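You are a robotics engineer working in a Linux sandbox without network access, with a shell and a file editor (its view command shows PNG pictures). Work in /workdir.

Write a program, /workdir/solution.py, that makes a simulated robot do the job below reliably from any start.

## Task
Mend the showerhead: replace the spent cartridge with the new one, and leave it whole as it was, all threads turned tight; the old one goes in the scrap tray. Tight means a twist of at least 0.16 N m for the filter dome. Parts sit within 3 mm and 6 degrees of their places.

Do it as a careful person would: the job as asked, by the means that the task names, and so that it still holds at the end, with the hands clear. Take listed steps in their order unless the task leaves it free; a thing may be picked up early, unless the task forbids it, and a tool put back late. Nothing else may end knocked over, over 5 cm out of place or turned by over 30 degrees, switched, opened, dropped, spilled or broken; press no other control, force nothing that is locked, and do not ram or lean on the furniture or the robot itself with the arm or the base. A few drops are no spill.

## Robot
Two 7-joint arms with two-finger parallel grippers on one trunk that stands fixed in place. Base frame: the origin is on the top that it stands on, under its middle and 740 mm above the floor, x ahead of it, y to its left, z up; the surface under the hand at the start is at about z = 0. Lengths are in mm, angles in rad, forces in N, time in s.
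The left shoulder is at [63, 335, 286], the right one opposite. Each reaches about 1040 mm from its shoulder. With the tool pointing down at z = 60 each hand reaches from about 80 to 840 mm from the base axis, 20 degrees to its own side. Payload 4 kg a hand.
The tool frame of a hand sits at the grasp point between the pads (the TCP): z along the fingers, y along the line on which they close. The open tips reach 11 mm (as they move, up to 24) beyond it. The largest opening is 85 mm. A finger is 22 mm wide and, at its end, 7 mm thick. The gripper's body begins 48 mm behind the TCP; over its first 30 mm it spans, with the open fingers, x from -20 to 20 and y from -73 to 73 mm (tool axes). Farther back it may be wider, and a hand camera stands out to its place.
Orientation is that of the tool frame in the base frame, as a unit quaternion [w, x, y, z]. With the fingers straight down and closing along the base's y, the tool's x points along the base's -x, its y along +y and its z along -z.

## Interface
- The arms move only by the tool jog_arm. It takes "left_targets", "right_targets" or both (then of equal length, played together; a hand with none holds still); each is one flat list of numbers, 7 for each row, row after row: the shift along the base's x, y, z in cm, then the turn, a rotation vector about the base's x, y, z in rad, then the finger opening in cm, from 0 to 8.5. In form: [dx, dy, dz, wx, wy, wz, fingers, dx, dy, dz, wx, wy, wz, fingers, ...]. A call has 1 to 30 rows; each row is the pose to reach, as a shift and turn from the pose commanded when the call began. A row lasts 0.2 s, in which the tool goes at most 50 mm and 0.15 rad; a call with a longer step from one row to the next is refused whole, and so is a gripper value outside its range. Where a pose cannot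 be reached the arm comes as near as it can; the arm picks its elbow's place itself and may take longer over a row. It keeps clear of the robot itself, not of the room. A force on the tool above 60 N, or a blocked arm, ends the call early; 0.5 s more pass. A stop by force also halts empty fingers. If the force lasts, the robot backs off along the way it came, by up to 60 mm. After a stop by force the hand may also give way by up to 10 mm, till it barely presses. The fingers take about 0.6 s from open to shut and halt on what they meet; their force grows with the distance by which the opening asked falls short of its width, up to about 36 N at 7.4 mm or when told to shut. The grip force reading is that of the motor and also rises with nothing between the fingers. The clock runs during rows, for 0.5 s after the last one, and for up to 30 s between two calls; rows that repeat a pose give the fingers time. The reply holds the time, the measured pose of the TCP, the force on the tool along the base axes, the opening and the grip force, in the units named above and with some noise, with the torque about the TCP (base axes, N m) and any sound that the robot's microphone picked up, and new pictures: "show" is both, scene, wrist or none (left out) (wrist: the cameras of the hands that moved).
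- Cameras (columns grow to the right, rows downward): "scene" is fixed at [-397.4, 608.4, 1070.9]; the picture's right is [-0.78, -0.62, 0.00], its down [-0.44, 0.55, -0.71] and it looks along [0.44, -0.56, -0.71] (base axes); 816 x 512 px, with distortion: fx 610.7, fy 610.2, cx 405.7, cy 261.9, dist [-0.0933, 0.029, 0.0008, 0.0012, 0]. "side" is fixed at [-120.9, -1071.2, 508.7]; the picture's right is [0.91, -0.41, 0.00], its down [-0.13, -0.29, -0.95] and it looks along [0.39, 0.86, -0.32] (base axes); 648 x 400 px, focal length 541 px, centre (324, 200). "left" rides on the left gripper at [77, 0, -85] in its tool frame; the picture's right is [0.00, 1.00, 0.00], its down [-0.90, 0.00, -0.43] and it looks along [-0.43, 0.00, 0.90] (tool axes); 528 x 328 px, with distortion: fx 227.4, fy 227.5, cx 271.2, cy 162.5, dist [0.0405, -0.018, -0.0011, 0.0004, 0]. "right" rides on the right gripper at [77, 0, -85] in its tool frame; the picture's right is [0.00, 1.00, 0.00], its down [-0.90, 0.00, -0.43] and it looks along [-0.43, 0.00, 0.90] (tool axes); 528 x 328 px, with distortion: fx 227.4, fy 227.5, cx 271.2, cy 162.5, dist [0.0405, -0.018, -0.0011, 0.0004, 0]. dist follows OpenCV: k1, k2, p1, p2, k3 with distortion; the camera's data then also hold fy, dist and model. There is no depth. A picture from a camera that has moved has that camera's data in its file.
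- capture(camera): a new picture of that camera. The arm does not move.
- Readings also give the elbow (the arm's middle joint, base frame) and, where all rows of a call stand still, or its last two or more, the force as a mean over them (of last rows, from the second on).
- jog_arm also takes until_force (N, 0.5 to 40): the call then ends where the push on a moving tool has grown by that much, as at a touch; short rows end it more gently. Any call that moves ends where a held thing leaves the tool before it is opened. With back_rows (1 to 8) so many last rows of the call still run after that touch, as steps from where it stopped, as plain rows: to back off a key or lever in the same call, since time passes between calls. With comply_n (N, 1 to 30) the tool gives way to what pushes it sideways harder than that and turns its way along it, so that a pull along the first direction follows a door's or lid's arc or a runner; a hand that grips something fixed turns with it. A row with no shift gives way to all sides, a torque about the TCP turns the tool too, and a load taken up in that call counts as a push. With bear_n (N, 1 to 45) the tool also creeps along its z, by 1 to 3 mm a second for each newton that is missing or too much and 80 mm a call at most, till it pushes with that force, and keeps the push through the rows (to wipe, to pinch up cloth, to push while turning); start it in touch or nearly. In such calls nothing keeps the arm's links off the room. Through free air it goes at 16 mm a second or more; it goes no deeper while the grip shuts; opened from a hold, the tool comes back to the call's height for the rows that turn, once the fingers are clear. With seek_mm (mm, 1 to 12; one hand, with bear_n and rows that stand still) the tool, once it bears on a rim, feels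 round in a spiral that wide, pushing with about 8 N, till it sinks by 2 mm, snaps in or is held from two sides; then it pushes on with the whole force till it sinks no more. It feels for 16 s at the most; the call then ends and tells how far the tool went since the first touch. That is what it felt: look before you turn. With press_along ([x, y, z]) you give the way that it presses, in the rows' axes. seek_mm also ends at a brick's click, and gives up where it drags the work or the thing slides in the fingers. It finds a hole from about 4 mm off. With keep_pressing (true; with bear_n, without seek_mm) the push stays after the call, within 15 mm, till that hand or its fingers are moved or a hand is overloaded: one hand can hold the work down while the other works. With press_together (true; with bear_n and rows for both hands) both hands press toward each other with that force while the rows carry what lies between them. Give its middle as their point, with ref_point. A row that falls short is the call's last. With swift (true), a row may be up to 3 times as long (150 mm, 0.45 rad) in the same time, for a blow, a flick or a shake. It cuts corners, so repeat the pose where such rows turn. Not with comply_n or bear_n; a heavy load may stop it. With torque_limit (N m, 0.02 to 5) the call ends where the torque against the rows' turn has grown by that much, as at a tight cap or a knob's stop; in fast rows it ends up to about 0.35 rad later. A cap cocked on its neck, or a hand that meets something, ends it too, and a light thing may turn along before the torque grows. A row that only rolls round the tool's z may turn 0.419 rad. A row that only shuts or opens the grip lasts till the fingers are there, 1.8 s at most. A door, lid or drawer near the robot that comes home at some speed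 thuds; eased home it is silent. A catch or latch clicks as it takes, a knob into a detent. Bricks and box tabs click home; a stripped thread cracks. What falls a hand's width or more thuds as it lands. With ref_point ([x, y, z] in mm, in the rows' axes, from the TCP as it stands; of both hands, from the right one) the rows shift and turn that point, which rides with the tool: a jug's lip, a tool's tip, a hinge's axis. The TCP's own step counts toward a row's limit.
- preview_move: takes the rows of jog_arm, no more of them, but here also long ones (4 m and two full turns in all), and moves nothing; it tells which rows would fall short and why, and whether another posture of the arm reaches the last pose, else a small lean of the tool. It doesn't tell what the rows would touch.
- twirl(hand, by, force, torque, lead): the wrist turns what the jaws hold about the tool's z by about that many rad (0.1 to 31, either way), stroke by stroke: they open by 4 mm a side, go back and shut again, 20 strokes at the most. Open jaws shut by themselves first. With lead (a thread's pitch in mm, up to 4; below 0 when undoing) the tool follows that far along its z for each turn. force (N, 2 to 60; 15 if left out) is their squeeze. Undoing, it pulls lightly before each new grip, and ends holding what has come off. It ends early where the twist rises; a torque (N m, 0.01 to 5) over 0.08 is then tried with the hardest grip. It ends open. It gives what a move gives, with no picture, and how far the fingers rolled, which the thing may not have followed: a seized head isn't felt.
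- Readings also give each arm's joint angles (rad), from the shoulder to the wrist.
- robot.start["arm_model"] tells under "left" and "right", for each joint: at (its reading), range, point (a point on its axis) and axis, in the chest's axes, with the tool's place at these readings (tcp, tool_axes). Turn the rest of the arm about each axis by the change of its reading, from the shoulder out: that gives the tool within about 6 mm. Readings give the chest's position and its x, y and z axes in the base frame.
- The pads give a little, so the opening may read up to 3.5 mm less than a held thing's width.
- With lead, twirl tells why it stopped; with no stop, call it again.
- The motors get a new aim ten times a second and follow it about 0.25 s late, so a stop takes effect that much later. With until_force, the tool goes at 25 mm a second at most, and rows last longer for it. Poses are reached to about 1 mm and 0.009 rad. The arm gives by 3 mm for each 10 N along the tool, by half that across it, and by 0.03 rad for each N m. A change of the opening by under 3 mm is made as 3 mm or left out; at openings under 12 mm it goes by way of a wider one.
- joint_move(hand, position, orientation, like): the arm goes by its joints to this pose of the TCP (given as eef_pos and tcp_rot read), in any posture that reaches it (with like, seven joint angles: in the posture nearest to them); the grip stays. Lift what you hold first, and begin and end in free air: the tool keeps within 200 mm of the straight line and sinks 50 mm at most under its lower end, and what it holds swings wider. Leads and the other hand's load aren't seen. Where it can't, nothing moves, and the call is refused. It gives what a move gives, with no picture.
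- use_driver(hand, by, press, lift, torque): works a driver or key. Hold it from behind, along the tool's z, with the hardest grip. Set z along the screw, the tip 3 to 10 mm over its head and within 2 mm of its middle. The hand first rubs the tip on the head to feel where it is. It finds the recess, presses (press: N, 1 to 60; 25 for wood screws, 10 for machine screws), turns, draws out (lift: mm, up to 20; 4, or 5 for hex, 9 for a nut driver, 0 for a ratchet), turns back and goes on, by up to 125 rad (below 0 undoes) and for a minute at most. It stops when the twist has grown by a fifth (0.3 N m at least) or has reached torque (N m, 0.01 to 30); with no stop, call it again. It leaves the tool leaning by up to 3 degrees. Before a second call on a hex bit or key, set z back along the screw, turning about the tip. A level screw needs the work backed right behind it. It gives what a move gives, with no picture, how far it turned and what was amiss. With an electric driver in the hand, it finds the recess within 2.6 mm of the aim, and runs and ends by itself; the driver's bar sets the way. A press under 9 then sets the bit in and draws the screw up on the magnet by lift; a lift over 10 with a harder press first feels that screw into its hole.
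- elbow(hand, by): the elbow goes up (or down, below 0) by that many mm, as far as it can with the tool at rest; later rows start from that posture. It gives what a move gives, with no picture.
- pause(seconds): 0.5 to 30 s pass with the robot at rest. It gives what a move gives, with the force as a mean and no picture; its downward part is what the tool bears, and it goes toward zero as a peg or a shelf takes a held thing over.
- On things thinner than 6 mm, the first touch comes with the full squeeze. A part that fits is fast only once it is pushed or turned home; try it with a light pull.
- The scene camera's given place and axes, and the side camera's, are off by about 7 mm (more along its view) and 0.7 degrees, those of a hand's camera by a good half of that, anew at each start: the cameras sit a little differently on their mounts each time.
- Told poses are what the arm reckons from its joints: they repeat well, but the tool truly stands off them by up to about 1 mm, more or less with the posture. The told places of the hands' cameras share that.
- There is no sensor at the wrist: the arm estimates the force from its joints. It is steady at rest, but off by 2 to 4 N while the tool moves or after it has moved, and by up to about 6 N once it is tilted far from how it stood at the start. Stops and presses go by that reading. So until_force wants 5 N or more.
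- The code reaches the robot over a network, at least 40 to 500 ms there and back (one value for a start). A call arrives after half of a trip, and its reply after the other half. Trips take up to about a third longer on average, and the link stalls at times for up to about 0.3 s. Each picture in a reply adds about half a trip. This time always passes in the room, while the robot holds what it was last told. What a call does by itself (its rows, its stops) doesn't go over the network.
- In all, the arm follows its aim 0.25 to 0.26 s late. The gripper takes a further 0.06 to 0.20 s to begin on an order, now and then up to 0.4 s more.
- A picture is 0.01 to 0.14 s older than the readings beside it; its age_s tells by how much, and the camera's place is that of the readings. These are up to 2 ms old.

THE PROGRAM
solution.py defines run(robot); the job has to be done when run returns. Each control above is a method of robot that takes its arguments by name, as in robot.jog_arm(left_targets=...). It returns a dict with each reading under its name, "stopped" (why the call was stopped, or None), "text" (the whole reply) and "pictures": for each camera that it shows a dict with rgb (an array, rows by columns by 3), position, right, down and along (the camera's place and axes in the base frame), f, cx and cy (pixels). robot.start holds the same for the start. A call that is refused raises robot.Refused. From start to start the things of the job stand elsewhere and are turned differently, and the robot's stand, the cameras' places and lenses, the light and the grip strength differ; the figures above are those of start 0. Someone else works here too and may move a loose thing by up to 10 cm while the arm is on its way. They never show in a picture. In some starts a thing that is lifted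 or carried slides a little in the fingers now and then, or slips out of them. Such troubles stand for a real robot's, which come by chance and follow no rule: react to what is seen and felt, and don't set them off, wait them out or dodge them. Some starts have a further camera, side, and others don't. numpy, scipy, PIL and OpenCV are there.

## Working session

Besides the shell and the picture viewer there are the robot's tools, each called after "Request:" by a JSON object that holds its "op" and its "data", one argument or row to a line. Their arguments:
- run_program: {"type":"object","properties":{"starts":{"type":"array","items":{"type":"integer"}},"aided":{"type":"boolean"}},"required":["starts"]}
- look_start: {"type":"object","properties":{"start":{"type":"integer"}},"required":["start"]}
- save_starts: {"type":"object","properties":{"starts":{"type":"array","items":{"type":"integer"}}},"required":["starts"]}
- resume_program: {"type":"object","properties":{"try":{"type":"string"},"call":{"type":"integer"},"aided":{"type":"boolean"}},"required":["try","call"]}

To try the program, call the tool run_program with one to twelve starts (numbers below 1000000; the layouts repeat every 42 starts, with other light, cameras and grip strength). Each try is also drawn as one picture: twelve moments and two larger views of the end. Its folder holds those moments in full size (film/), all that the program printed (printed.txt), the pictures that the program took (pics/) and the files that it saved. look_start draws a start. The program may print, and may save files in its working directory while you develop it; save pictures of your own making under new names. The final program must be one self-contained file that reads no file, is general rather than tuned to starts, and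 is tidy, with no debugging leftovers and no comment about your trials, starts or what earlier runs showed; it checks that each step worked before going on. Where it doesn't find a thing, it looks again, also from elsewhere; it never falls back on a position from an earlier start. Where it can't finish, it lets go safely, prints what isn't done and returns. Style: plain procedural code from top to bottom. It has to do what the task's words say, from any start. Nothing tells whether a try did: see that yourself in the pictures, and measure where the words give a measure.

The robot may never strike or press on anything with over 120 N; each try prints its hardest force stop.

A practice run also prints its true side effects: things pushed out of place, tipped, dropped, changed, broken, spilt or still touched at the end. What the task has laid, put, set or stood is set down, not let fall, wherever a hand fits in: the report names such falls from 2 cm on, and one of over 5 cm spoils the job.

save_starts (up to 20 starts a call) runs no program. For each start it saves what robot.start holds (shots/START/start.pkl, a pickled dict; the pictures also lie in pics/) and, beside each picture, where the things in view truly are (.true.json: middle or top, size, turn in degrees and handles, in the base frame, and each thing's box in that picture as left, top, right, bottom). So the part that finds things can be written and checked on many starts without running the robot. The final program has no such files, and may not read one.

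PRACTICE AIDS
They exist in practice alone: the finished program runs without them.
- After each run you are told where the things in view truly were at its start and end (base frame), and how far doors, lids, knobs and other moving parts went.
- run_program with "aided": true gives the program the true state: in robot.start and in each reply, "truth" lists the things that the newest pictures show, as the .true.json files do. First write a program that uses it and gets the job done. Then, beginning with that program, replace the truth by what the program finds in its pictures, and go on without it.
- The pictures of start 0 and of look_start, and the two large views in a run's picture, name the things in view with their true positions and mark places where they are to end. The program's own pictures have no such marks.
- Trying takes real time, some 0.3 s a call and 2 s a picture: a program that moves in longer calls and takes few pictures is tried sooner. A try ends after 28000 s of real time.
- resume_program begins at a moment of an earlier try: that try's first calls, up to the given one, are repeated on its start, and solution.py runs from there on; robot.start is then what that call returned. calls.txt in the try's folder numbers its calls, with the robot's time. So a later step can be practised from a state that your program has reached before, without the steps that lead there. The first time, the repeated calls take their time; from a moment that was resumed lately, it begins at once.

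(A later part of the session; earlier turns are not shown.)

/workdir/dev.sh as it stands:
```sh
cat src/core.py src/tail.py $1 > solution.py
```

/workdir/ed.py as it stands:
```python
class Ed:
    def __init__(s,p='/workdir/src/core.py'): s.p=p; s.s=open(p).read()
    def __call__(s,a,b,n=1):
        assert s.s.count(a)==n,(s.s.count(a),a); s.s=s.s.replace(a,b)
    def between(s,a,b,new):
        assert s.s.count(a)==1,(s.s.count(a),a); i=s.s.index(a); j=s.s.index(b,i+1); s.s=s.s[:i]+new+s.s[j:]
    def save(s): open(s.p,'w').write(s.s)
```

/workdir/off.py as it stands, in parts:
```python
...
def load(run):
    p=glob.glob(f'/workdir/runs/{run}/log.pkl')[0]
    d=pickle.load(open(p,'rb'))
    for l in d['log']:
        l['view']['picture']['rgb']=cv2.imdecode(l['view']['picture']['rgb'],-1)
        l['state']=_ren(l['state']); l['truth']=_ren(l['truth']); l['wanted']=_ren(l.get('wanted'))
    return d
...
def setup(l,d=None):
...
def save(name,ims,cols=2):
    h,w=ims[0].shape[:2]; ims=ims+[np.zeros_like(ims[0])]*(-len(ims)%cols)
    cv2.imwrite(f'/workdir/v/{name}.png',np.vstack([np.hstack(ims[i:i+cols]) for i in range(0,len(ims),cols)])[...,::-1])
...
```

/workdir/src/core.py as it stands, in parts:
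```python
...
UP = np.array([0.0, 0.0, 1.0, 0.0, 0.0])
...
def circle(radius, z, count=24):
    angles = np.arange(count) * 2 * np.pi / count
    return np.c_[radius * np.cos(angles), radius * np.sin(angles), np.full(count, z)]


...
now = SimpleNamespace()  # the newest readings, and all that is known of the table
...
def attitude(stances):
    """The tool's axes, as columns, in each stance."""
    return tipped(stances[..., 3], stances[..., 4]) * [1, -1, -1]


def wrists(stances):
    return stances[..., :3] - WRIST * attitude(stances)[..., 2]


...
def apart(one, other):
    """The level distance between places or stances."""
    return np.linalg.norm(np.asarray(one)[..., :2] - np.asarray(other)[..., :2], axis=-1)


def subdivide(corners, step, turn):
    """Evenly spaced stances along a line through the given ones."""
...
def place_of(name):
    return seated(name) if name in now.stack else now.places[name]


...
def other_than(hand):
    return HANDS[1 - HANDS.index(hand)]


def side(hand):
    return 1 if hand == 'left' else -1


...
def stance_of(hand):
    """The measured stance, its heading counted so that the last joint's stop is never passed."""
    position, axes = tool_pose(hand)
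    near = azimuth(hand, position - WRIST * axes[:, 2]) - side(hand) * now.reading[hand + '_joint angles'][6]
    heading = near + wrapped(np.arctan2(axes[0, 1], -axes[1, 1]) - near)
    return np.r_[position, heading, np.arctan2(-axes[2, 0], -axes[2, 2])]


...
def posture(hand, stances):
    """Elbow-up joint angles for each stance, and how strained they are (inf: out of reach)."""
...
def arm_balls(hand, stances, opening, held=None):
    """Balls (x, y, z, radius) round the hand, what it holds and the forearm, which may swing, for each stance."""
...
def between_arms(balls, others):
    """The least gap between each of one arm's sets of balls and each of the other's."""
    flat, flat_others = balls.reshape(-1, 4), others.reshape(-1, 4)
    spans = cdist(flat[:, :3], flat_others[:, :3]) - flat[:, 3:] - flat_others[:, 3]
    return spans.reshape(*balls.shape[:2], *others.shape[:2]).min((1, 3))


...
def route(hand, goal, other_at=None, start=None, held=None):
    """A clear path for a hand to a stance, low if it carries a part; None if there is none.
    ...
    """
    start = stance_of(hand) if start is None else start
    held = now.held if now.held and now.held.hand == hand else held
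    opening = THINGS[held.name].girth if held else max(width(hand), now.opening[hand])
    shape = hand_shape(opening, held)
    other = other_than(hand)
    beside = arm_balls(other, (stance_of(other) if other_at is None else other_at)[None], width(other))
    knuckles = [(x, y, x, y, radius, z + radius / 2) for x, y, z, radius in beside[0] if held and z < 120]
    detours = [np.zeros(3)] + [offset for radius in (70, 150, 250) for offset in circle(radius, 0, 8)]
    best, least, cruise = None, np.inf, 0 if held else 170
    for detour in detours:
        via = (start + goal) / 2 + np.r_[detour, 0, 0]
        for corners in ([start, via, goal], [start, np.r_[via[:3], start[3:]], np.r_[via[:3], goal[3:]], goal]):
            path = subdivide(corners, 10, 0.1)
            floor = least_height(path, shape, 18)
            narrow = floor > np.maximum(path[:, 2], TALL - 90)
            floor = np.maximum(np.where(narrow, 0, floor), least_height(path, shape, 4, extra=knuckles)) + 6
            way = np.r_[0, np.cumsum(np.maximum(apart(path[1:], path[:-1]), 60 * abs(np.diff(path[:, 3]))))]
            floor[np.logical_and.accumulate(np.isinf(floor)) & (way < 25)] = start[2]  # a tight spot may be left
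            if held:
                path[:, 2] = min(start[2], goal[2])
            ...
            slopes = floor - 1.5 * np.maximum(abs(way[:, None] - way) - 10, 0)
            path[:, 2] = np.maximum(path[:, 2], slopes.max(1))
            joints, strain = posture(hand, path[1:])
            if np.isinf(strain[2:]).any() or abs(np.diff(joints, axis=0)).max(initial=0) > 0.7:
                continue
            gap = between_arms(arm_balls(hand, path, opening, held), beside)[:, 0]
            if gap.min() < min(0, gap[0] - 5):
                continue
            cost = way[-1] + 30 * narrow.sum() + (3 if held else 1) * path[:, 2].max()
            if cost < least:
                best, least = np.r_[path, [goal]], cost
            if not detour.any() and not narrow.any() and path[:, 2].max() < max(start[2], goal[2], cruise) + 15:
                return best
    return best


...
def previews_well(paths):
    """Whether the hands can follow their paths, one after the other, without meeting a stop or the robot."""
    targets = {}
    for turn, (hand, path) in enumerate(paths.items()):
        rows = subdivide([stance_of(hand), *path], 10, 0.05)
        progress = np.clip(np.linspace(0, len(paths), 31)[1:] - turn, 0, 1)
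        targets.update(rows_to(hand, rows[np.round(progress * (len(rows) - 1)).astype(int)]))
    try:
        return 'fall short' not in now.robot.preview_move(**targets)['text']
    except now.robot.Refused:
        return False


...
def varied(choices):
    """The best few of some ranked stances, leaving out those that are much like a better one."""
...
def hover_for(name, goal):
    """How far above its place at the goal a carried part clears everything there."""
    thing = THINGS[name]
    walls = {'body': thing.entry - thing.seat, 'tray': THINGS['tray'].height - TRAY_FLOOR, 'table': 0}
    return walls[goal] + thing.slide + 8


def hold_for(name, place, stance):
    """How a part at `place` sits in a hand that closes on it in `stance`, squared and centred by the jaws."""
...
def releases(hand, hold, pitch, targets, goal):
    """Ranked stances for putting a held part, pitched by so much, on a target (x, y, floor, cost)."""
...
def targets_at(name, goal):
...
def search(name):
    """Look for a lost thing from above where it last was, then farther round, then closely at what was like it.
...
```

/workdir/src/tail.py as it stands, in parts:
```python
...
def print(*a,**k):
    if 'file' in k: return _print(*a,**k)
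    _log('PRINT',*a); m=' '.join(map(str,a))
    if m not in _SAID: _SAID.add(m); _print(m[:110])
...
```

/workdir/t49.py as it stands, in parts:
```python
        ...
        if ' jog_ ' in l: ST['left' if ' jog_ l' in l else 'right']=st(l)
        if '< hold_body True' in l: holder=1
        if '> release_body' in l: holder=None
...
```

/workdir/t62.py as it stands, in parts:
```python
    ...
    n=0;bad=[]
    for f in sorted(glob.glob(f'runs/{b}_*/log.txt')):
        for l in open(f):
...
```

Request:
{"op": "run_program", "data": {
  "starts": [410,411,412,413,414,415,416,417,418,419,420,421]
}}

```text
start 410: the program ran to its end; ended at 795 s after 465 calls; force stops 0; side effects: none; picture: runs/064_start410/film.png
truly, at the start (base frame, mm): showerhead body middle [54.0, 188.0, 31.0], turned 14.0 degrees; new cartridge middle [249.0, 327.0, 33.0], turned 64.0 degrees; filter dome middle [54.0, 188.0, 94.0], turned 14.0 degrees; shower scrap top [157.0, -76.0, 4.0], turned 63.0 degrees; scrap tray middle [157.0, -76.0, 15.0], turned 63.0 degrees
truly, at the end (base frame, mm): showerhead body middle [30.0, 198.0, 31.0], turned 12.0 degrees; new cartridge middle [30.0, 198.0, 61.0], turned 75.0 degrees; strainer cap middle [30.0, 198.0, 91.0], turned -111.0 degrees; filter dome middle [30.0, 198.0, 94.0], turned 53.0 degrees; spent cartridge middle [168.0, -52.0, 37.0], turned -44.0 degrees; shower scrap top [157.0, -76.0, 4.0], turned 63.0 degrees
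the right arm fell short: stopped in row 3 (right hand): the arm was blocked (hand on the other arm); the commanded pose is now the measured one
The showerhead is mended.

start 411: the program ran to its end; ended at 575 s after 334 calls; force stops 0; side effects: none; picture: runs/064_start411/film.png
truly, at the start (base frame, mm): showerhead body middle [221.0, -170.0, 31.0], turned -162.0 degrees; new cartridge middle [191.0, -347.0, 33.0], turned 78.0 degrees; filter dome middle [221.0, -170.0, 94.0], turned -162.0 degrees; shower scrap top [149.0, 127.0, 4.0], turned -58.0 degrees; leaflet middle [473.0, -164.0, 133.0], turned -107.0 degrees
truly, at the end (base frame, mm): showerhead body middle [222.0, -177.0, 31.0], turned -168.0 degrees; new cartridge middle [222.0, -177.0, 61.0], turned 41.0 degrees; filter dome middle [222.0, -177.0, 94.0], turned -97.0 degrees; spent cartridge middle [163.0, 107.0, 37.0], turned 95.0 degrees; shower scrap top [149.0, 127.0, 4.0], turned -58.0 degrees
The showerhead is mended.

start 412: the program ran to its end; ended at 558 s after 342 calls; force stops 0; side effects: none; picture: runs/064_start412/film.png
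truly, at the start (base frame, mm): showerhead body middle [71.0, 143.0, 31.0], turned 47.0 degrees; new cartridge middle [170.0, 282.0, 33.0], turned 45.0 degrees; filter dome middle [71.0, 143.0, 94.0], turned 47.0 degrees; shower scrap top [90.0, -169.0, 4.0], turned 119.0 degrees; scrap tray middle [90.0, -169.0, 15.0], turned 119.0 degrees
truly, at the end (base frame, mm): showerhead body middle [70.0, 145.0, 31.0], turned 38.0 degrees; new cartridge middle [70.0, 145.0, 61.0], turned 45.0 degrees; filter dome middle [70.0, 145.0, 94.0], turned 140.0 degrees; spent cartridge middle [91.0, -169.0, 37.0], turned -27.0 degrees; shower scrap top [90.0, -169.0, 4.0], turned 119.0 degrees
The showerhead is mended.

start 413: the program ran to its end; ended at 767 s after 434 calls; force stops 0; side effects: none; picture: runs/064_start413/film.png
truly, at the start (base frame, mm): showerhead body middle [184.0, -176.0, 31.0], turned -103.0 degrees; new cartridge middle [178.0, -337.0, 33.0], turned 79.0 degrees; filter dome middle [184.0, -176.0, 94.0], turned -103.0 degrees; shower scrap top [158.0, 51.0, 4.0], turned -49.0 degrees; leaflet middle [503.0, -142.0, 133.0], turned -101.0 degrees
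truly, at the end (base frame, mm): showerhead body middle [182.0, -182.0, 31.0], turned -116.0 degrees; new cartridge middle [182.0, -182.0, 61.0], turned 37.0 degrees; filter dome middle [182.0, -182.0, 94.0], turned -43.0 degrees; spent cartridge middle [157.0, 52.0, 37.0], turned -51.0 degrees
the cap slipped out of the fingers
the spent cartridge slipped out of the fingers
the dome slipped out of the fingers
The showerhead is mended.

start 414: the program ran to its end; ended at 565 s after 333 calls; force stops 0; side effects: none; picture: runs/064_start414/film.png
truly, at the start (base frame, mm): showerhead body middle [174.0, -145.0, 31.0], turned -47.0 degrees; new cartridge middle [231.0, 5.0, 33.0], turned -165.0 degrees; filter dome middle [174.0, -145.0, 94.0], turned -47.0 degrees; shower scrap top [188.0, 141.0, 4.0], turned -85.0 degrees; leaflet middle [457.0, -19.0, 133.0], turned -89.0 degrees
truly, at the end (base frame, mm): showerhead body middle [172.0, -148.0, 31.0], turned -56.0 degrees; new cartridge middle [172.0, -148.0, 61.0], turned 140.0 degrees; filter dome middle [172.0, -148.0, 94.0], turned 29.0 degrees; spent cartridge middle [190.0, 143.0, 37.0], turned 102.0 degrees; shower scrap top [188.0, 141.0, 4.0], turned -85.0 degrees
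The showerhead is mended.

start 415: the program ran to its end; ended at 586 s after 356 calls; force stops 0; side effects: none; picture: runs/064_start415/film.png
truly, at the start (base frame, mm): showerhead body middle [201.0, -183.0, 31.0], turned -148.0 degrees; new cartridge middle [210.0, -52.0, 33.0], turned -150.0 degrees; filter dome middle [201.0, -183.0, 94.0], turned -148.0 degrees; shower scrap top [110.0, 167.0, 4.0], turned -89.0 degrees; leaflet middle [399.0, -1.0, 133.0], turned -92.0 degrees
truly, at the end (base frame, mm): showerhead body middle [202.0, -184.0, 31.0], turned -149.0 degrees; new cartridge middle [202.0, -184.0, 61.0], turned -122.0 degrees; filter dome middle [202.0, -184.0, 94.0], turned -50.0 degrees; spent cartridge middle [112.0, 166.0, 37.0], turned 19.0 degrees; shower scrap top [110.0, 167.0, 4.0], turned -89.0 degrees
The showerhead is mended.

start 416: the program ran to its end; ended at 678 s after 404 calls; force stops 0; side effects: none; picture: runs/064_start416/film.png
truly, at the start (base frame, mm): showerhead body middle [153.0, -59.0, 31.0], turned -137.0 degrees; new cartridge middle [136.0, -249.0, 33.0], turned -172.0 degrees; filter dome middle [153.0, -59.0, 94.0], turned -137.0 degrees; shower scrap top [153.0, 158.0, 4.0], turned -109.0 degrees; leaflet middle [448.0, -22.0, 133.0], turned -80.0 degrees
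truly, at the end (base frame, mm): showerhead body middle [152.0, -59.0, 31.0], turned -159.0 degrees; new cartridge middle [152.0, -59.0, 61.0], turned 91.0 degrees; filter dome middle [152.0, -59.0, 94.0], turned -27.0 degrees; spent cartridge middle [152.0, 160.0, 37.0], turned 101.0 degrees; shower scrap top [153.0, 158.0, 4.0], turned -109.0 degrees
found no way to put the spent cartridge on the tray
The showerhead is mended.

start 417: the program ran to its end; ended at 653 s after 348 calls; force stops 0; side effects: none; picture: runs/064_start417/film.png
truly, at the start (base frame, mm): showerhead body middle [289.0, 190.0, 31.0], turned -118.0 degrees; new cartridge middle [174.0, 136.0, 33.0], turned 137.0 degrees; filter dome middle [289.0, 190.0, 94.0], turned -118.0 degrees; shower scrap top [372.0, 458.0, 4.0], turned -170.0 degrees; leaflet middle [482.0, 76.0, 133.0], turned -134.0 degrees; scrap tray middle [372.0, 458.0, 15.0], turned -170.0 degrees
truly, at the end (base frame, mm): showerhead body middle [294.0, 199.0, 31.0], turned -125.0 degrees; new cartridge middle [294.0, 199.0, 61.0], turned 130.0 degrees; filter dome middle [294.0, 199.0, 94.0], turned -6.0 degrees; spent cartridge middle [373.0, 457.0, 37.0], turned -162.0 degrees; shower scrap top [372.0, 458.0, 4.0], turned -170.0 degrees; leaflet middle [482.0, 76.0, 133.0], turned -134.0 degrees
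The showerhead is mended.

start 418: the program ran to its end; ended at 734 s after 356 calls; force stops 0; side effects: none; picture: runs/064_start418/film.png
truly, at the start (base frame, mm): showerhead body middle [77.0, 165.0, 31.0], turned 60.0 degrees; new cartridge middle [243.0, 168.0, 33.0], turned -169.0 degrees; filter dome middle [77.0, 165.0, 94.0], turned 60.0 degrees; shower scrap top [181.0, -70.0, 4.0], turned 60.0 degrees; scrap tray middle [181.0, -70.0, 15.0], turned 60.0 degrees
truly, at the end (base frame, mm): showerhead body middle [74.0, 169.0, 31.0], turned 53.0 degrees; new cartridge middle [74.0, 169.0, 61.0], turned -162.0 degrees; filter dome middle [74.0, 169.0, 94.0], turned 107.0 degrees; spent cartridge middle [181.0, -70.0, 37.0], turned -58.0 degrees; shower scrap top [181.0, -70.0, 4.0], turned 60.0 degrees
the cap slipped out of the fingers
The showerhead is mended.

start 419: the program ran to its end; ended at 680 s after 360 calls; force stops 0; side effects: none; picture: runs/064_start419/film.png
truly, at the start (base frame, mm): showerhead body middle [29.0, -150.0, 31.0], turned -66.0 degrees; new cartridge middle [251.0, -222.0, 33.0], turned 32.0 degrees; filter dome middle [29.0, -150.0, 94.0], turned -66.0 degrees; shower scrap top [152.0, 52.0, 4.0], turned -123.0 degrees; leaflet middle [419.0, -36.0, 133.0], turned -90.0 degrees
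truly, at the end (base frame, mm): showerhead body middle [30.0, -155.0, 31.0], turned -74.0 degrees; new cartridge middle [29.0, -156.0, 61.0], turned 22.0 degrees; filter dome middle [30.0, -155.0, 94.0], turned 27.0 degrees; spent cartridge middle [154.0, 54.0, 37.0], turned -20.0 degrees; shower scrap top [152.0, 52.0, 4.0], turned -123.0 degrees
The showerhead is mended.

start 420: the program ran to its end; ended at 664 s after 330 calls; force stops 0; side effects: none; picture: runs/064_start420/film.png
truly, at the start (base frame, mm): showerhead body middle [250.0, -138.0, 31.0], turned -102.0 degrees; new cartridge middle [246.0, -320.0, 33.0], turned 23.0 degrees; filter dome middle [250.0, -138.0, 94.0], turned -102.0 degrees; shower scrap top [83.0, 149.0, 4.0], turned -82.0 degrees; leaflet middle [479.0, -143.0, 133.0], turned -92.0 degrees
truly, at the end (base frame, mm): showerhead body middle [254.0, -142.0, 31.0], turned -128.0 degrees; new cartridge middle [254.0, -142.0, 61.0], turned -34.0 degrees; filter dome middle [254.0, -142.0, 94.0], turned -21.0 degrees; spent cartridge middle [82.0, 147.0, 37.0], turned 94.0 degrees; shower scrap top [83.0, 149.0, 4.0], turned -82.0 degrees
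the dome slipped out of the fingers
The showerhead is mended.

start 421: the program ran to its end; ended at 559 s after 339 calls; force stops 0; side effects: none; picture: runs/064_start421/film.png
truly, at the start (base frame, mm): showerhead body middle [234.0, -347.0, 31.0], turned 85.0 degrees; new cartridge middle [216.0, -167.0, 33.0], turned -175.0 degrees; filter dome middle [234.0, -347.0, 94.0], turned 85.0 degrees; shower scrap top [218.0, -569.0, 4.0], turned 100.0 degrees; scrap tray middle [218.0, -569.0, 15.0], turned 100.0 degrees
truly, at the end (base frame, mm): showerhead body middle [234.0, -353.0, 31.0], turned 83.0 degrees; new cartridge middle [234.0, -353.0, 61.0], turned 152.0 degrees; filter dome middle [234.0, -353.0, 94.0], turned 153.0 degrees; spent cartridge middle [219.0, -572.0, 37.0], turned 12.0 degrees; shower scrap top [218.0, -569.0, 4.0], turned 100.0 degrees; scrap tray middle [218.0, -569.0, 15.0], turned 100.0 degrees; leaflet middle [-181.0, -356.0, 133.0], turned 101.0 degrees
The showerhead is mended.
```

```bash
cd /workdir; sh dev.sh
```

```text
(no output)
```

Request:
{"op": "run_program", "data": {
  "starts": [410,399,416],
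  "aided": true
}}

```text
start 410: the program ran to its end; ended at 746 s after 424 calls; force stops 0; side effects: none; picture: runs/065_start410/film.png
truly, at the start (base frame, mm): showerhead body middle [54.0, 188.0, 31.0], turned 14.0 degrees; new cartridge middle [249.0, 327.0, 33.0], turned 64.0 degrees; filter dome middle [54.0, 188.0, 94.0], turned 14.0 degrees; shower scrap top [157.0, -76.0, 4.0], turned 63.0 degrees; scrap tray middle [157.0, -76.0, 15.0], turned 63.0 degrees
truly, at the end (base frame, mm): showerhead body middle [55.0, 203.0, 31.0], turned -4.0 degrees; new cartridge middle [54.0, 203.0, 61.0], turned -31.0 degrees; filter dome middle [55.0, 203.0, 94.0], turned -22.0 degrees; spent cartridge middle [167.0, -55.0, 37.0], turned -31.0 degrees; shower scrap top [157.0, -76.0, 4.0], turned 63.0 degrees
The showerhead is mended.

start 399: the program ran to its end; ended at 584 s after 360 calls; force stops 0; side effects: none; picture: runs/065_start399/film.png
truly, at the start (base frame, mm): showerhead body middle [220.0, -243.0, 31.0], turned -63.0 degrees; new cartridge middle [99.0, -44.0, 33.0], turned -116.0 degrees; filter dome middle [220.0, -243.0, 94.0], turned -63.0 degrees; shower scrap top [210.0, 161.0, 4.0], turned -118.0 degrees; leaflet middle [458.0, 4.0, 133.0], turned -78.0 degrees
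truly, at the end (base frame, mm): showerhead body middle [218.0, -252.0, 31.0], turned -89.0 degrees; new cartridge middle [218.0, -252.0, 61.0], turned -177.0 degrees; filter dome middle [218.0, -252.0, 94.0], turned 27.0 degrees; spent cartridge middle [212.0, 160.0, 37.0], turned 57.0 degrees; shower scrap top [210.0, 161.0, 4.0], turned -118.0 degrees
The showerhead is mended.

start 416: the program ran to its end; ended at 747 s after 446 calls; force stops 0; side effects: none; picture: runs/065_start416/film.png
truly, at the start (base frame, mm): showerhead body middle [153.0, -59.0, 31.0], turned -137.0 degrees; new cartridge middle [136.0, -249.0, 33.0], turned -172.0 degrees; filter dome middle [153.0, -59.0, 94.0], turned -137.0 degrees; shower scrap top [153.0, 158.0, 4.0], turned -109.0 degrees; leaflet middle [448.0, -22.0, 133.0], turned -80.0 degrees
truly, at the end (base frame, mm): showerhead body middle [151.0, -60.0, 31.0], turned -144.0 degrees; new cartridge middle [151.0, -61.0, 61.0], turned 165.0 degrees; filter dome middle [151.0, -60.0, 94.0], turned -152.0 degrees; spent cartridge middle [151.0, 157.0, 37.0], turned 9.0 degrees; shower scrap top [153.0, 158.0, 4.0], turned -109.0 degrees
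the dome slipped out of the fingers
The showerhead is mended.
```

```bash
cd /workdir && grep -n pause runs/064_start410/calls.txt | head -3; n=$(grep pause runs/064_start410/calls.txt | head -1 | cut -d' ' -f1); sed -n "$((n-50)),$((n+12))p" runs/064_start410/calls.txt | sed 's/ s / /; s/preview_move/pv/; s/jog_arm/jog/' | tr '\n' ';' | cut -c1-2000; echo; ls runs/064_start410/pics/*.png | xargs -n1 basename | tr '\n' ' '; grep -E "plan_brace n|plan_move n" runs/065_start410/log.txt | cut -c1-260
```

```text
195:195 346.6 s pause
410:410 706.3 s pause
412:412 709.4 s pause
145 263.1 capture;146 264.5 jog;147 264.8 pv;148 268.9 jog;149 269.1 capture;150 272.9 jog;151 274.8 jog;152 276.3 jog;153 277.8 jog;154 278.0 capture;155 280.4 elbow;156 280.6 pv;157 282.2 elbow;158 282.4 pv;159 286.5 jog;160 286.7 capture;161 289.1 jog;162 290.4 jog;163 290.6 capture;164 292.5 jog;165 293.8 jog;166 294.0 capture;167 295.2 jog;168 295.3 capture;169 296.5 jog;170 296.7 capture;171 297.7 jog;172 298.2 pv;173 302.3 jog;174 302.5 capture;175 305.4 jog;176 306.9 jog;177 308.2 jog;178 309.9 jog;179 310.1 capture;180 311.0 pv;181 313.4 jog;182 315.8 jog;183 317.4 elbow;184 319.6 jog;185 320.6 pv;186 325.7 jog;187 329.9 jog;188 333.2 jog;189 334.5 jog;190 336.7 jog;191 337.1 pv;192 337.6 pv;193 342.5 jog;194 344.4 jog;195 346.6 pause;196 349.2 jog;197 349.5 pv;198 349.7 pv;199 351.4 jog;200 352.0 pv;201 354.6 jog;202 357.5 jog;203 359.0 jog;204 360.2 elbow;205 360.4 pv;206 361.8 jog;207 363.8 elbow;

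000_left.png 000_right.png 000_scene.png 000_side.png 006_left.png 010_left.png 013_left.png 015_right.png 018_right.png 020_right.png 042_right.png 044_right.png 047_right.png 050_right.png 053_right.png 164_right.png 168_right.png 171_right.png 173_right.png 175_right.png 179_right.png 185_right.png 192_right.png 195_right.png 198_right.png 200_right.png 202_right.png 207_right.png 212_right.png 246_left.png 259_right.png 262_right.png 289_right.png 292_right.png 298_right.png 303_right.png 326_right.png 330_right.png 333_right.png 338_right.png 341_right.png 349_right.png 352_right.png 362_right.png 366_right.png 371_right.png 374_right.png 379_right.png 383_right.png 386_right.png 392_right.png 395_right.png 400_right.png 402_right.png 494_right.png 497_right.png 505_right.png 509_right.png [  53.2] < plan_brace namespace(cost=np.float64(11.594761898071319), hand='left', stance=array([ 59.34, 183.71,  50.96,  -0.52,   0.95]), rise=np.float64(76.03774833299519), pull=array([ 48.54, 189.95,  89.27,   2.62,   0.3 ])) 1.7s
[ 258.8] < plan_move namespace(hand='right', grasp=array([ 54.7 , 191.4 ,  93.25,   3.67,   0.  ]), rise=np.float64(79.75), pitch=0, goal='table') 0.3s
[ 291.4] < plan_move namespace(hand='right', grasp=array([ 55.07, 190.98, 109.  ,   3.67,   0.  ]), rise=45, pitch=0, goal='table') 0.4s
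[ 332.9] < plan_brace namespace(cost=np.float64(15.196335637000175), hand='left', stance=array([ 62.71, 191.14,  51.76,   0.  ,   0.85]), rise=np.float64(75.23517275467893), pull=array([ 50.87, 191.14,  89.27,   0.  ,  -0.3 ])) 1.0s
[ 349.5] < plan_move namespace(hand='right', grasp=array([ 50.87, 191.14,  89.27,   0.  ,  -0.3 ]), rise=45, pitch=0, goal='tray') 0.8s
[ 396.3] > plan_move new cartridge body
[ 405.8] < plan_move namespace(hand='right', grasp=array([252.87, 329.75,  58.  ,   0.79,   0.  ]), rise=45, pitch=0, goal='body') 0.7s
[ 454.0] < plan_move namespace(hand='right', grasp=array([260.96, 209.87,  25.  ,   0.79,   0.  ]), rise=45, pitch=0, goal='body') 0.0s
[ 479.0] < plan_move namespace(hand='right', grasp=array([201.18, 108.29,  36.25,   0.79,   0.  ]), rise=np.float64(79.75), pitch=0, goal='body') 0.0s
```

```bash
cd /workdir && cat > solution.py <<'EOF'
import pickle
def run(robot):
    s=robot.start
    print({k:s[k] for k in s if any(w in k for w in('eef_pos','tcp_rot','joint','elbow','width','stopped'))})
    print([l[:250] for l in s['text'].split('\n') if not l.startswith(('left_','right_','time_s','chest','head pan'))])
    robot.capture(camera='scene'); robot.capture(camera='side')
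EOF
```

```text
(no output)
```

Request:
{"op": "resume_program", "data": {
  "try": "064_start410",
  "call": 194
}}

```text
start 410: the program ran to its end; ended at 345 s after 2 calls; force stops 0; side effects: shower head is still touched; picture: runs/066_start410/film.png
truly, at the start (base frame, mm): showerhead body middle [54.0, 188.0, 31.0], turned 14.0 degrees; new cartridge middle [249.0, 327.0, 33.0], turned 64.0 degrees; filter dome middle [54.0, 188.0, 94.0], turned 14.0 degrees; shower scrap top [157.0, -76.0, 4.0], turned 63.0 degrees; scrap tray middle [157.0, -76.0, 15.0], turned 63.0 degrees
truly, at the end (base frame, mm): showerhead body middle [34.0, 201.0, 32.0], turned 16.0 degrees; new cartridge middle [249.0, 327.0, 33.0], turned 64.0 degrees; strainer cap middle [200.0, 230.0, 7.0], turned -91.0 degrees; filter dome middle [220.0, 110.0, 42.0], turned 177.0 degrees; spent cartridge middle [34.0, 201.0, 62.0], turned 16.0 degrees; shower scrap top [157.0, -76.0, 4.0], turned 63.0 degrees; leaflet middle [-196.0, 35.0, 133.0], turned 79.0 degrees; scrap tray middle [157.0, -76.0, 15.0], turned 63.0 degrees
{'stopped': 'stopped in row 3 (right hand): the arm was blocked (hand on the other arm); the commanded pose is now the measured one', 'left_eef_pos': [40.9, 200.4, 50.2], 'left_tcp_rot': [0.008, 0.921, 0.008, -0.389], 'left_gripper_width': 54.0, 'left_joint angles': [0.187, 0.906, -0.483, 2.534, -0.195, 0.438, -0.445], 'left_elbow': [384.9, 275.1, 547.9], 'right_eef_pos': [105.6, 199.1, 163.6], 'right_tcp_rot': [-0.015, 0.981, -0.008, 0.192], 'right_gripper_width': 69.2, 'right_joint angles': [1.669, 0.667, -0.058, 1.464, 0.48, 1.093, -1.972], 'right_elbow': [40.1, -71.1, 616.9], "right joints allow a turn about the tool's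 z of": [0.873, -0.524], 'stopped in row 3 (right hand)': 'the arm was blocked (hand on the other arm); the commanded pose is now the measured one'}
["right joints allow a turn about the tool's z of: [0.873, -0.524]", 'stops so far: 1', 'stopped in row 3 (right hand): the arm was blocked (hand on the other arm); the commanded pose is now the measured one']
```

Request:
{"op": "resume_program", "data": {
  "try": "064_start410",
  "call": 193
}}

```text
start 410: the program ran to its end; ended at 343 s after 2 calls; force stops 0; side effects: shower head is still touched; picture: runs/067_start410/film.png
truly, at the start (base frame, mm): showerhead body middle [54.0, 188.0, 31.0], turned 14.0 degrees; new cartridge middle [249.0, 327.0, 33.0], turned 64.0 degrees; filter dome middle [54.0, 188.0, 94.0], turned 14.0 degrees; shower scrap top [157.0, -76.0, 4.0], turned 63.0 degrees; scrap tray middle [157.0, -76.0, 15.0], turned 63.0 degrees
truly, at the end (base frame, mm): showerhead body middle [54.0, 190.0, 31.0], turned 14.0 degrees; new cartridge middle [249.0, 327.0, 33.0], turned 64.0 degrees; strainer cap middle [200.0, 230.0, 7.0], turned -91.0 degrees; filter dome middle [220.0, 110.0, 42.0], turned 177.0 degrees; spent cartridge middle [54.0, 190.0, 61.0], turned 14.0 degrees; shower scrap top [157.0, -76.0, 4.0], turned 63.0 degrees; scrap tray middle [157.0, -76.0, 15.0], turned 63.0 degrees; leaflet middle [-196.0, 35.0, 133.0], turned 79.0 degrees
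{'stopped': None, 'left_eef_pos': [63.4, 189.6, 52.6], 'left_tcp_rot': [0.002, 0.912, -0.001, -0.409], 'left_gripper_width': 54.3, 'left_joint angles': [0.187, 0.904, -0.466, 2.421, -0.169, 0.599, -0.449], 'left_elbow': [384.9, 275.1, 547.9], 'right_eef_pos': [122.0, 160.5, 190.8], 'right_tcp_rot': [0.008, 0.993, -0.043, 0.111], 'right_gripper_width': 63.6, 'right_joint angles': [1.522, 0.56, -0.094, 1.51, 0.302, 1.124, -1.826], 'right_elbow': [76.1, -107.1, 641.9], "right joints allow a turn about the tool's z of": [1.745, -5.585]}
["right joints allow a turn about the tool's z of: [1.745, -5.585]"]
```

```bash
cd /workdir && cp src/core.py solution.py; ls runs/066_start410/pics | tail -6; python3 - <<'EOF'
import cv2,glob,numpy as np
a=cv2.imread(sorted(glob.glob('runs/066_start410/pics/*scene.png'))[-1]); b=cv2.imread(sorted(glob.glob('runs/066_start410/pics/*side.png'))[-1])
cv2.imwrite('v/a.png',np.hstack([a,cv2.resize(b,None,fx=512/400,fy=512/400)]))
from off import *
d=load('065_start410'); l=d['log'][22]; setup(l,d); print(now.stack,now.holder)
for name,r in (('193',{'left_eef_pos': [63.4, 189.6, 52.6], 'left_tcp_rot': [0.002, 0.912, -0.001, -0.409], 'left_gripper_width': 54.3, 'left_joint angles': [0.187, 0.904, -0.466, 2.421, -0.169, 0.599, -0.449], 'left_elbow': [384.9, 275.1, 547.9], 'right_eef_pos': [122.0, 160.5, 190.8], 'right_tcp_rot': [0.008, 0.993, -0.043, 0.111], 'right_gripper_width': 63.6, 'right_joint angles': [1.522, 0.56, -0.094, 1.51, 0.302, 1.124, -1.826]}),('194',{'left_eef_pos': [40.9, 200.4, 50.2], 'left_tcp_rot': [0.008, 0.921, 0.008, -0.389], 'left_gripper_width': 54.0, 'left_joint angles': [0.187, 0.906, -0.483, 2.534, -0.195, 0.438, -0.445], 'left_elbow': [384.9, 275.1, 547.9], 'right_eef_pos': [105.6, 199.1, 163.6], 'right_tcp_rot': [-0.015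, 0.981, -0.008, 0.192], 'right_gripper_width': 69.2, 'right_joint angles': [1.669, 0.667, -0.058, 1.464, 0.48, 1.093, -1.972]})):
    now.reading=r; L,R=C.stance_of('left'),C.stance_of('right'); print(name,L,R,C.wrists(L),C.wrists(R))
    a,b=C.arm_balls('left',L[None],54)[0],C.arm_balls('right',R[None],63)[0]
    g=C.cdist(a[:,:3],b[:,:3])-a[:,3:]-b[:,3]; i,j=np.unravel_index(g.argmin(),g.shape); print(g.min(),i,a[i],j,b[j],C.posture('left',L[None])[0])
EOF
```

```text
231_scene.json
231_scene.png
232_side.json
232_side.png
['spent cartridge'] None
193 [ 63.4  189.6   52.6   -0.     0.84] [122.   160.5  190.8   -0.09  -0.22] [294.14 189.56 258.12] [ 53.95 166.45 492.15]
-8.29926666738955 20 [119.35 189.59 162.69  20.  ] 7 [121.71 195.16 178.26   5.  ] [[ 0.54  0.83  0.    2.43 -0.6   0.74  0.09]]
194 [ 40.9  200.4   50.2    0.02   0.8 ] [105.6  199.1  163.6   -0.01  -0.39] [262.38 205.04 265.62] [-10.84 200.26 449.82]
-5.496981467301168 13 [137.66 202.43 144.32  40.  ] 6 [115.83 233.5  155.21   5.  ] [[ 0.55  0.82  0.    2.55 -0.74  0.62  0.21]]
```

View /workdir/v/a.png

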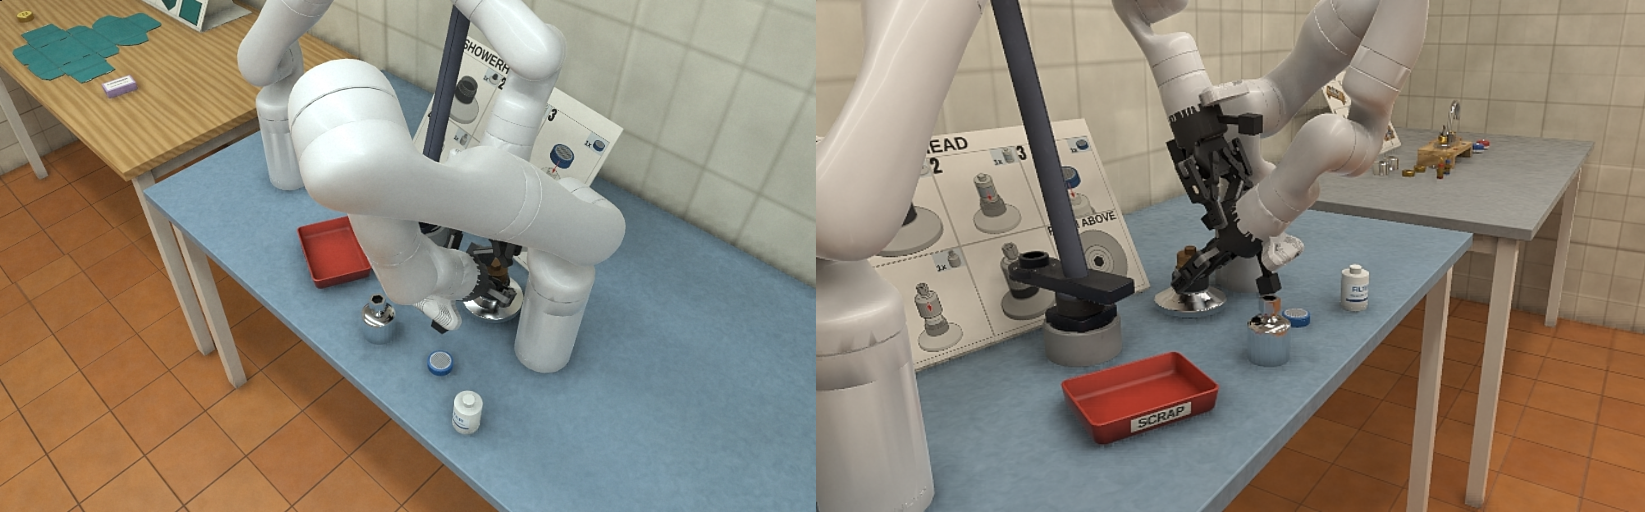

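```bash
cd /workdir; cat > t63.py <<'EOF'
# offline: least arm gap on the puller's ways in and out
from off import *
import re,time
from scipy.spatial.transform import Rotation
def fake(st):
    r={}
    for h,(s,w) in st.items():
        q=Rotation.from_matrix(C.attitude(s)).as_quat(); r[h+'_eef_pos']=s[:3]; r[h+'_tcp_rot']=q[[3,0,1,2]]; r[h+'_gripper_width']=w
        r[h+'_joint angles']=C.posture(h,s[None])[0][0]; now.opening[h]=w
    now.reading=r
def least(hand,path,other,w,held=None):
    if path is None: return np.nan,np.nan,np.nan,np.nan
    p=C.subdivide(C.subdivide(path,35,0.13),3,0.03)
    g=C.between_arms(C.arm_balls(hand,p,w,held),C.arm_balls(C.other_than(hand),other[None],54))[:,0]
    return g.min(),min(g[0],g[-1]),C.apart(p[1:],p[:-1]).sum(),p[:,2].max()
rows=[];t0=time.process_time()
for b in sys.argv[1].split(','):
  for f in sorted(glob.glob(f'runs/{b}_*/log.txt')):
    last={};br=None;got=None
    for l in open(f):
        m=re.match(r'\[ *([\d.]+)\] +(?:jog_|elbo) (.) \d+ .*?\[([-\d. ]+)\] w',l)
        if m: last[m.group(2)]=np.array(m.group(3).split(),float)
        if '< hold_body True' in l: br=dict(last)
        if br and '< plan_move n' in l:
            g=re.search(r"hand='(\w+)', grasp=array\(\[(.*?)\]\).*goal='(\w+)",l); got=(g.group(1),np.array(g.group(2).split(','),float),g.group(3),float(l[1:7])); break
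    if not got: continue
    d=pickle.load(open(f.replace('txt','pkl'),'rb')); l=[x for x in d['log'] if x['time']>got[3]][0]; setup(l,d)
    hand,grasp,goal,_=got; other=C.other_than(hand); ho=br[other[0]]
    if C.SPENT not in now.stack: continue
    fake({hand:(br[hand[0]],63),other:(ho,54)})
    a=least(hand,C.route(hand,grasp+45*C.UP),ho,63)
    hold=C.hold_for(C.SPENT,C.place_of(C.SPENT),grasp); start=grasp+64*C.UP; fake({hand:(start,41),other:(ho,54)})
    path=None
    for put in C.varied(C.releases(hand,hold,0,C.targets_at(C.SPENT,goal),goal)):
        path=C.route(hand,put+C.hover_for(C.SPENT,goal)*C.UP,None,start,hold)
        if path is not None: break
    rows.append((*a,*least(hand,path,ho,41,hold),int(f[14:17])))
rows=np.array(rows); print(len(rows),time.process_time()-t0)
print(np.nanpercentile(rows[:,:8],[0,5,10,25,50,90,100],axis=0).round(0))
print(rows[np.argsort(np.minimum(rows[:,0],rows[:,4]))[:8]].round(0))
EOF
python3 t63.py 047,054,059,060,061,062,065
python3 - <<'EOF'
from ed import *
rep=Ed()
rep("""            cost = way[-1] + 30 * narrow.sum() + (3 if held else 1) * path[:, 2].max()
            if cost < least:
                best, least = np.r_[path, [goal]], cost
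            if not detour.any() and not narrow.any() and path""","""            berth = np.minimum(np.minimum(gap[0] + way / 4, gap[-1] + (way[-1] - way) / 4) - 2, 20)
            squeeze = narrow.sum() + max((berth - gap).max(), 0)
            cost = way[-1] + 30 * squeeze + (3 if held else 1) * path[:, 2].max()
            if cost < least:
                best, least = np.r_[path, [goal]], cost
            if not detour.any() and not squeeze and path""")
rep.save()
EOF
python3 t63.py 047,054,059,060,061,062,065
```

```text
52 31.999371729
[[  0.  20. 412. 359.  -2.   2. 130. 183.]
 [  2.  26. 470. 359.  -1.   5. 144. 183.]
 [  4.  27. 508. 359.   6.  13. 175. 183.]
 [ 11.  33. 558. 360.  13.  13. 225. 183.]
 [ 29.  34. 589. 360.  14.  18. 275. 183.]
 [ 38.  39. 682. 361.  19.  19. 401. 220.]
 [ 39.  39. 769. 361.  20.  20. 629. 278.]]
[[  2.  28. 589. 360.  -2.   2. 193. 278. 388.]
 [ 20.  20. 613. 360.  -1.   5. 622. 273. 314.]
 [  0.  25. 634. 360.  -1.   3. 629. 273. 356.]
 [  0.  38. 576. 360.  10.  19. 203. 196. 389.]
 [  2.  39. 633. 360.   2.  19. 333. 213. 370.]
 [  2.  38. 622. 360.  18.  19. 250. 201. 334.]
 [  4.  33. 484. 360.  14.  14. 223. 278. 351.]
 [  5.  26. 525. 361.  10.  13. 281. 183. 374.]]
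52 32.639738519000005
[[  2.  20. 412. 359.   2.   3. 130. 183.]
 [  3.  26. 470. 359.   6.  10. 144. 183.]
 [ 13.  27. 508. 359.  11.  13. 175. 183.]
 [ 22.  33. 559. 360.  13.  13. 225. 183.]
 [ 29.  34. 589. 360.  18.  18. 273. 183.]
 [ 38.  39. 682. 361.  19.  19. 401. 215.]
 [ 39.  39. 769. 361.  20.  20. 648. 379.]]
[[  2.  39. 633. 360.   3.  19. 344. 213. 370.]
 [  2.  38. 622. 360.  18.  19. 250. 201. 334.]
 [  2.  28. 589. 360.  17.  17. 193. 278. 388.]
 [ 25.  25. 714. 360.   2.   3. 648. 302. 356.]
 [ 20.  20. 613. 360.   4.   5. 611. 379. 314.]
 [  4.  38. 577. 360.  10.  19. 203. 196. 389.]
 [ 19.  33. 551. 360.   7.   7. 225. 278. 393.]
 [ 16.  26. 538. 361.  12.  13. 288. 186. 374.]]
```

```bash
cd /workdir && sed -e 's/^    a=least(hand,C.route(hand,grasp+45\*C.UP),ho,63)/    if int(f[14:17]) not in (370,334,388,389): continue\n    P=C.route(hand,grasp+45*C.UP); g=C.between_arms(C.arm_balls(hand,P,63),C.arm_balls(other,ho[None],54))[:,0]; k=g.argmin(); A,B=C.arm_balls(hand,P[k:k+1],63)[0],C.arm_balls(other,ho[None],54)[0]; G=C.cdist(A[:,:3],B[:,:3])-A[:,3:]-B[:,3]; print(f[14:17],hand,P[0],P[-1],"holder",ho,"\\n   min",g[k].round(),P[k],np.unravel_index(G.argmin(),G.shape),g[::4].round()); a=(0,0,0,0)/' t63.py > t64.py; python3 t64.py 054,059,062 | head -8
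```

```text
334 right [ 332.6  -429.    360.3    -0.35    0.01] [104.38 135.64 134.27   2.62   0.3 ] holder [115.6  129.3   51.9   -0.52   0.95] 
   min 2.0 [106.65  85.91 170.     2.2    0.26] (np.int64(1), np.int64(19)) [327. 302. 267. 234. 205. 175. 134.  98.  66.  43.  39.  28.  24.  30.  41.  10.   7.  38.]
370 right [ 331.9  -429.8   360.5    -0.36   -0.  ] [ 64.26 141.92 134.27   2.88   0.3 ] holder [ 76.9  138.8   51.    -0.26   0.95] 
   min 2.0 [ 82.47  90.87 170.     2.53   0.27] (np.int64(1), np.int64(19)) [354. 348. 316. 284. 247. 206. 168. 134. 102.  80.  65.  54.  59.  65.  38.   8.   6.  38.]
388 left [204.6  581.3  359.9    1.05   0.  ] [207.94  -7.4  134.51  -0.79   0.55] holder [198.1    2.6   52.1    2.36   0.84] 
   min 0.0 [207.4   39.28 170.95  -0.49   0.46] (np.int64(1), np.int64(19)) [187. 170. 157. 151. 153. 166. 181. 155. 131. 109.  91.  78.  66.  32.   9.   4.  23.]
389 right [ 332.5  -428.8   359.6    -0.35    0.  ] [129.03  94.21 134.27   2.62   0.3 ] holder [140.1   88.    51.3   -0.52   0.95] 
   min 4.0 [127.68  45.72 170.     2.16   0.25] (np.int64(1), np.int64(19)) [309. 272. 238. 207. 180. 150. 110.  73.  45.  37.  31.  24.  17.  34.   9.  13.  38.]
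```

```bash
cd /workdir && python3 - <<'EOF'
from ed import *
rep=Ed()
rep("""    detours = [np.zeros(3)] + [offset for radius in (70, 150, 250) for offset in circle(radius, 0, 8)]
""","""    middle = (start + goal) / 2
    rings = [(middle, 70), (middle, 150), (middle, 250), (start if held else goal, 60)]
    detours = [centre + np.r_[offset, 0, 0] for centre, radius in rings for offset in circle(radius, 0, 8)]
""")
rep("""    for detour in detours:
        via = (start + goal) / 2 + np.r_[detour, 0, 0]
""","""    for via in [middle, *detours]:
""")
rep("if not detour.any() and not squeeze","if via is middle and not squeeze")
rep.save()
EOF
python3 t63.py 047,054,059,060,061,062,065
```

```text
52 41.967580403
[[  2.  20. 412. 359.   3.   3. 130. 183.]
 [ 13.  26. 473. 359.   6.  10. 144. 183.]
 [ 19.  26. 510. 359.  12.  13. 175. 183.]
 [ 23.  32. 559. 360.  13.  13. 222. 183.]
 [ 29.  34. 598. 360.  18.  18. 274. 183.]
 [ 38.  39. 687. 360.  19.  19. 396. 211.]
 [ 39.  39. 769. 361.  20.  20. 632. 278.]]
[[  2.  28. 589. 360.  17.  17. 193. 278. 388.]
 [ 11.  39. 725. 360.   3.  19. 344. 213. 370.]
 [ 25.  25. 714. 360.   3.   3. 632. 250. 356.]
 [ 20.  20. 613. 360.   5.   6. 598. 272. 314.]
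 [ 19.  33. 551. 360.   7.   7. 225. 278. 393.]
 [ 36.  38. 646. 360.  10.  19. 203. 196. 389.]
 [ 16.  26. 538. 361.  12.  13. 288. 186. 374.]
 [ 23.  33. 682. 361.  12.  12. 313. 183. 310.]]
```

```bash
cd /workdir && sed -i 's/C.subdivide(path,35,0.13)/C.subdivide(path,20,0.13)/' t63.py && python3 t63.py 059,062 | tail -8 | head -4; python3 t64.py 062 | head -2
```

```text
[[  2.  28. 589. 360.  17.  17. 193. 278. 388.]
 [ 10.  39. 744. 360.   3.  19. 345. 213. 370.]
 [ 19.  33. 551. 360.   7.   7. 225. 278. 393.]
 [ 36.  38. 646. 360.  10.  19. 203. 196. 389.]
388 left [204.6  581.3  359.9    1.05   0.  ] [207.94  -7.4  134.51  -0.79   0.55] holder [198.1    2.6   52.1    2.36   0.84] 
   min 0.0 [207.4   39.28 170.95  -0.49   0.46] (np.int64(1), np.int64(19)) [187. 170. 157. 151. 153. 166. 181. 155. 131. 109.  91.  78.  66.  32.   9.   4.  23.]
```

```bash
cd /workdir && sed -i 's/C.subdivide(path,20,0.13)/C.subdivide(path,35,0.13)/' t63.py && python3 - <<'EOF'
from ed import *
rep=Ed()
rep("for via in [middle, *detours]:","for via in [middle, *detours, goal + 60 * UP]:")
rep.save()
EOF
python3 t63.py 047,054,059,060,061,062,065; grep -n "def route" -A48 src/core.py
```

```text
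52 43.344614412
[[ 13.  20. 412. 359.   3.   3. 130. 183.]
 [ 18.  26. 472. 359.   6.  10. 144. 183.]
 [ 21.  26. 510. 359.  12.  13. 175. 183.]
 [ 24.  32. 558. 360.  13.  13. 222. 183.]
 [ 30.  34. 598. 360.  18.  18. 274. 183.]
 [ 38.  39. 682. 360.  19.  19. 396. 211.]
 [ 39.  39. 769. 361.  20.  20. 632. 278.]]
[[ 29.  39. 631. 360.   3.  19. 344. 213. 370.]
 [ 25.  25. 714. 360.   3.   3. 632. 250. 356.]
 [ 20.  20. 613. 360.   5.   6. 598. 272. 314.]
 [ 24.  33. 547. 360.   7.   7. 225. 278. 393.]
 [ 36.  38. 646. 360.  10.  19. 203. 196. 389.]
 [ 16.  26. 538. 361.  12.  13. 288. 186. 374.]
 [ 23.  33. 682. 361.  12.  12. 313. 183. 310.]
 [ 24.  33. 681. 360.  13.  13. 254. 184. 377.]]
857:def route(hand, goal, other_at=None, start=None, held=None):
858-    """A clear path for a hand to a stance, low if it carries a part; None if there is none.
859-
860-    Where the other hand is, where this one starts and what it holds are as they are now, unless given.
861-    """
862-    start = stance_of(hand) if start is None else start
863-    held = now.held if now.held and now.held.hand == hand else held
864-    opening = THINGS[held.name].girth if held else max(width(hand), now.opening[hand])
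865-    shape = hand_shape(opening, held)
866-    other = other_than(hand)
867-    beside = arm_balls(other, (stance_of(other) if other_at is None else other_at)[None], width(other))
868-    knuckles = [(x, y, x, y, radius, z + radius / 2) for x, y, z, radius in beside[0] if held and z < 120]
869-    middle = (start + goal) / 2
870-    rings = [(middle, 70), (middle, 150), (middle, 250), (start if held else goal, 60)]
871-    detours = [centre + np.r_[offset, 0, 0] for centre, radius in rings for offset in circle(radius, 0, 8)]
872-    best, least, cruise = None, np.inf, 0 if held else 170
873-    for via in [middle, *detours, goal + 60 * UP]:
874-        for corners in ([start, via, goal], [start, np.r_[via[:3], start[3:]], np.r_[via[:3], goal[3:]], goal]):
875-            path = subdivide(corners, 10, 0.1)
876-            floor = least_height(path, shape, 18)
877-            narrow = floor > np.maximum(path[:, 2], TALL - 90)
878-            floor = np.maximum(np.where(narrow, 0, floor), least_height(path, shape, 4, extra=knuckles)) + 6
879-            way = np.r_[0, np.cumsum(np.maximum(apart(path[1:], path[:-1]), 60 * abs(np.diff(path[:, 3]))))]
880-            floor[np.logical_and.accumulate(np.isinf(floor)) & (way < 25)] = start[2]  # a tight spot may be left
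881-            if held:
882-                path[:, 2] = min(start[2], goal[2])
883-            else:
884-                floor = np.maximum(floor, np.minimum(cruise, np.minimum(start[2] + way, goal[2] + way[-1] - way)))
885-            if floor.max() > HIGH + 40:
886-                continue
887-            slopes = floor - 1.5 * np.maximum(abs(way[:, None] - way) - 10, 0)
888-            path[:, 2] = np.maximum(path[:, 2], slopes.max(1))
889-            joints, strain = posture(hand, path[1:])
890-            if np.isinf(strain[2:]).any() or abs(np.diff(joints, axis=0)).max(initial=0) > 0.7:
891-                continue
892-            gap = between_arms(arm_balls(hand, path, opening, held), beside)[:, 0]
893-            if gap.min() < min(0, gap[0] - 5):
894-                continue
895-            berth = np.minimum(np.minimum(gap[0] + way / 4, gap[-1] + (way[-1] - way) / 4) - 2, 20)
896-            squeeze = narrow.sum() + max((berth - gap).max(), 0)
897-            cost = way[-1] + 30 * squeeze + (3 if held else 1) * path[:, 2].max()
898-            if cost < least:
899-                best, least = np.r_[path, [goal]], cost
900-            if via is middle and not squeeze and path[:, 2].max() < max(start[2], goal[2], cruise) + 15:
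901-                return best
902-    return best
903-
904-
905-def travel(hand, goal):
```

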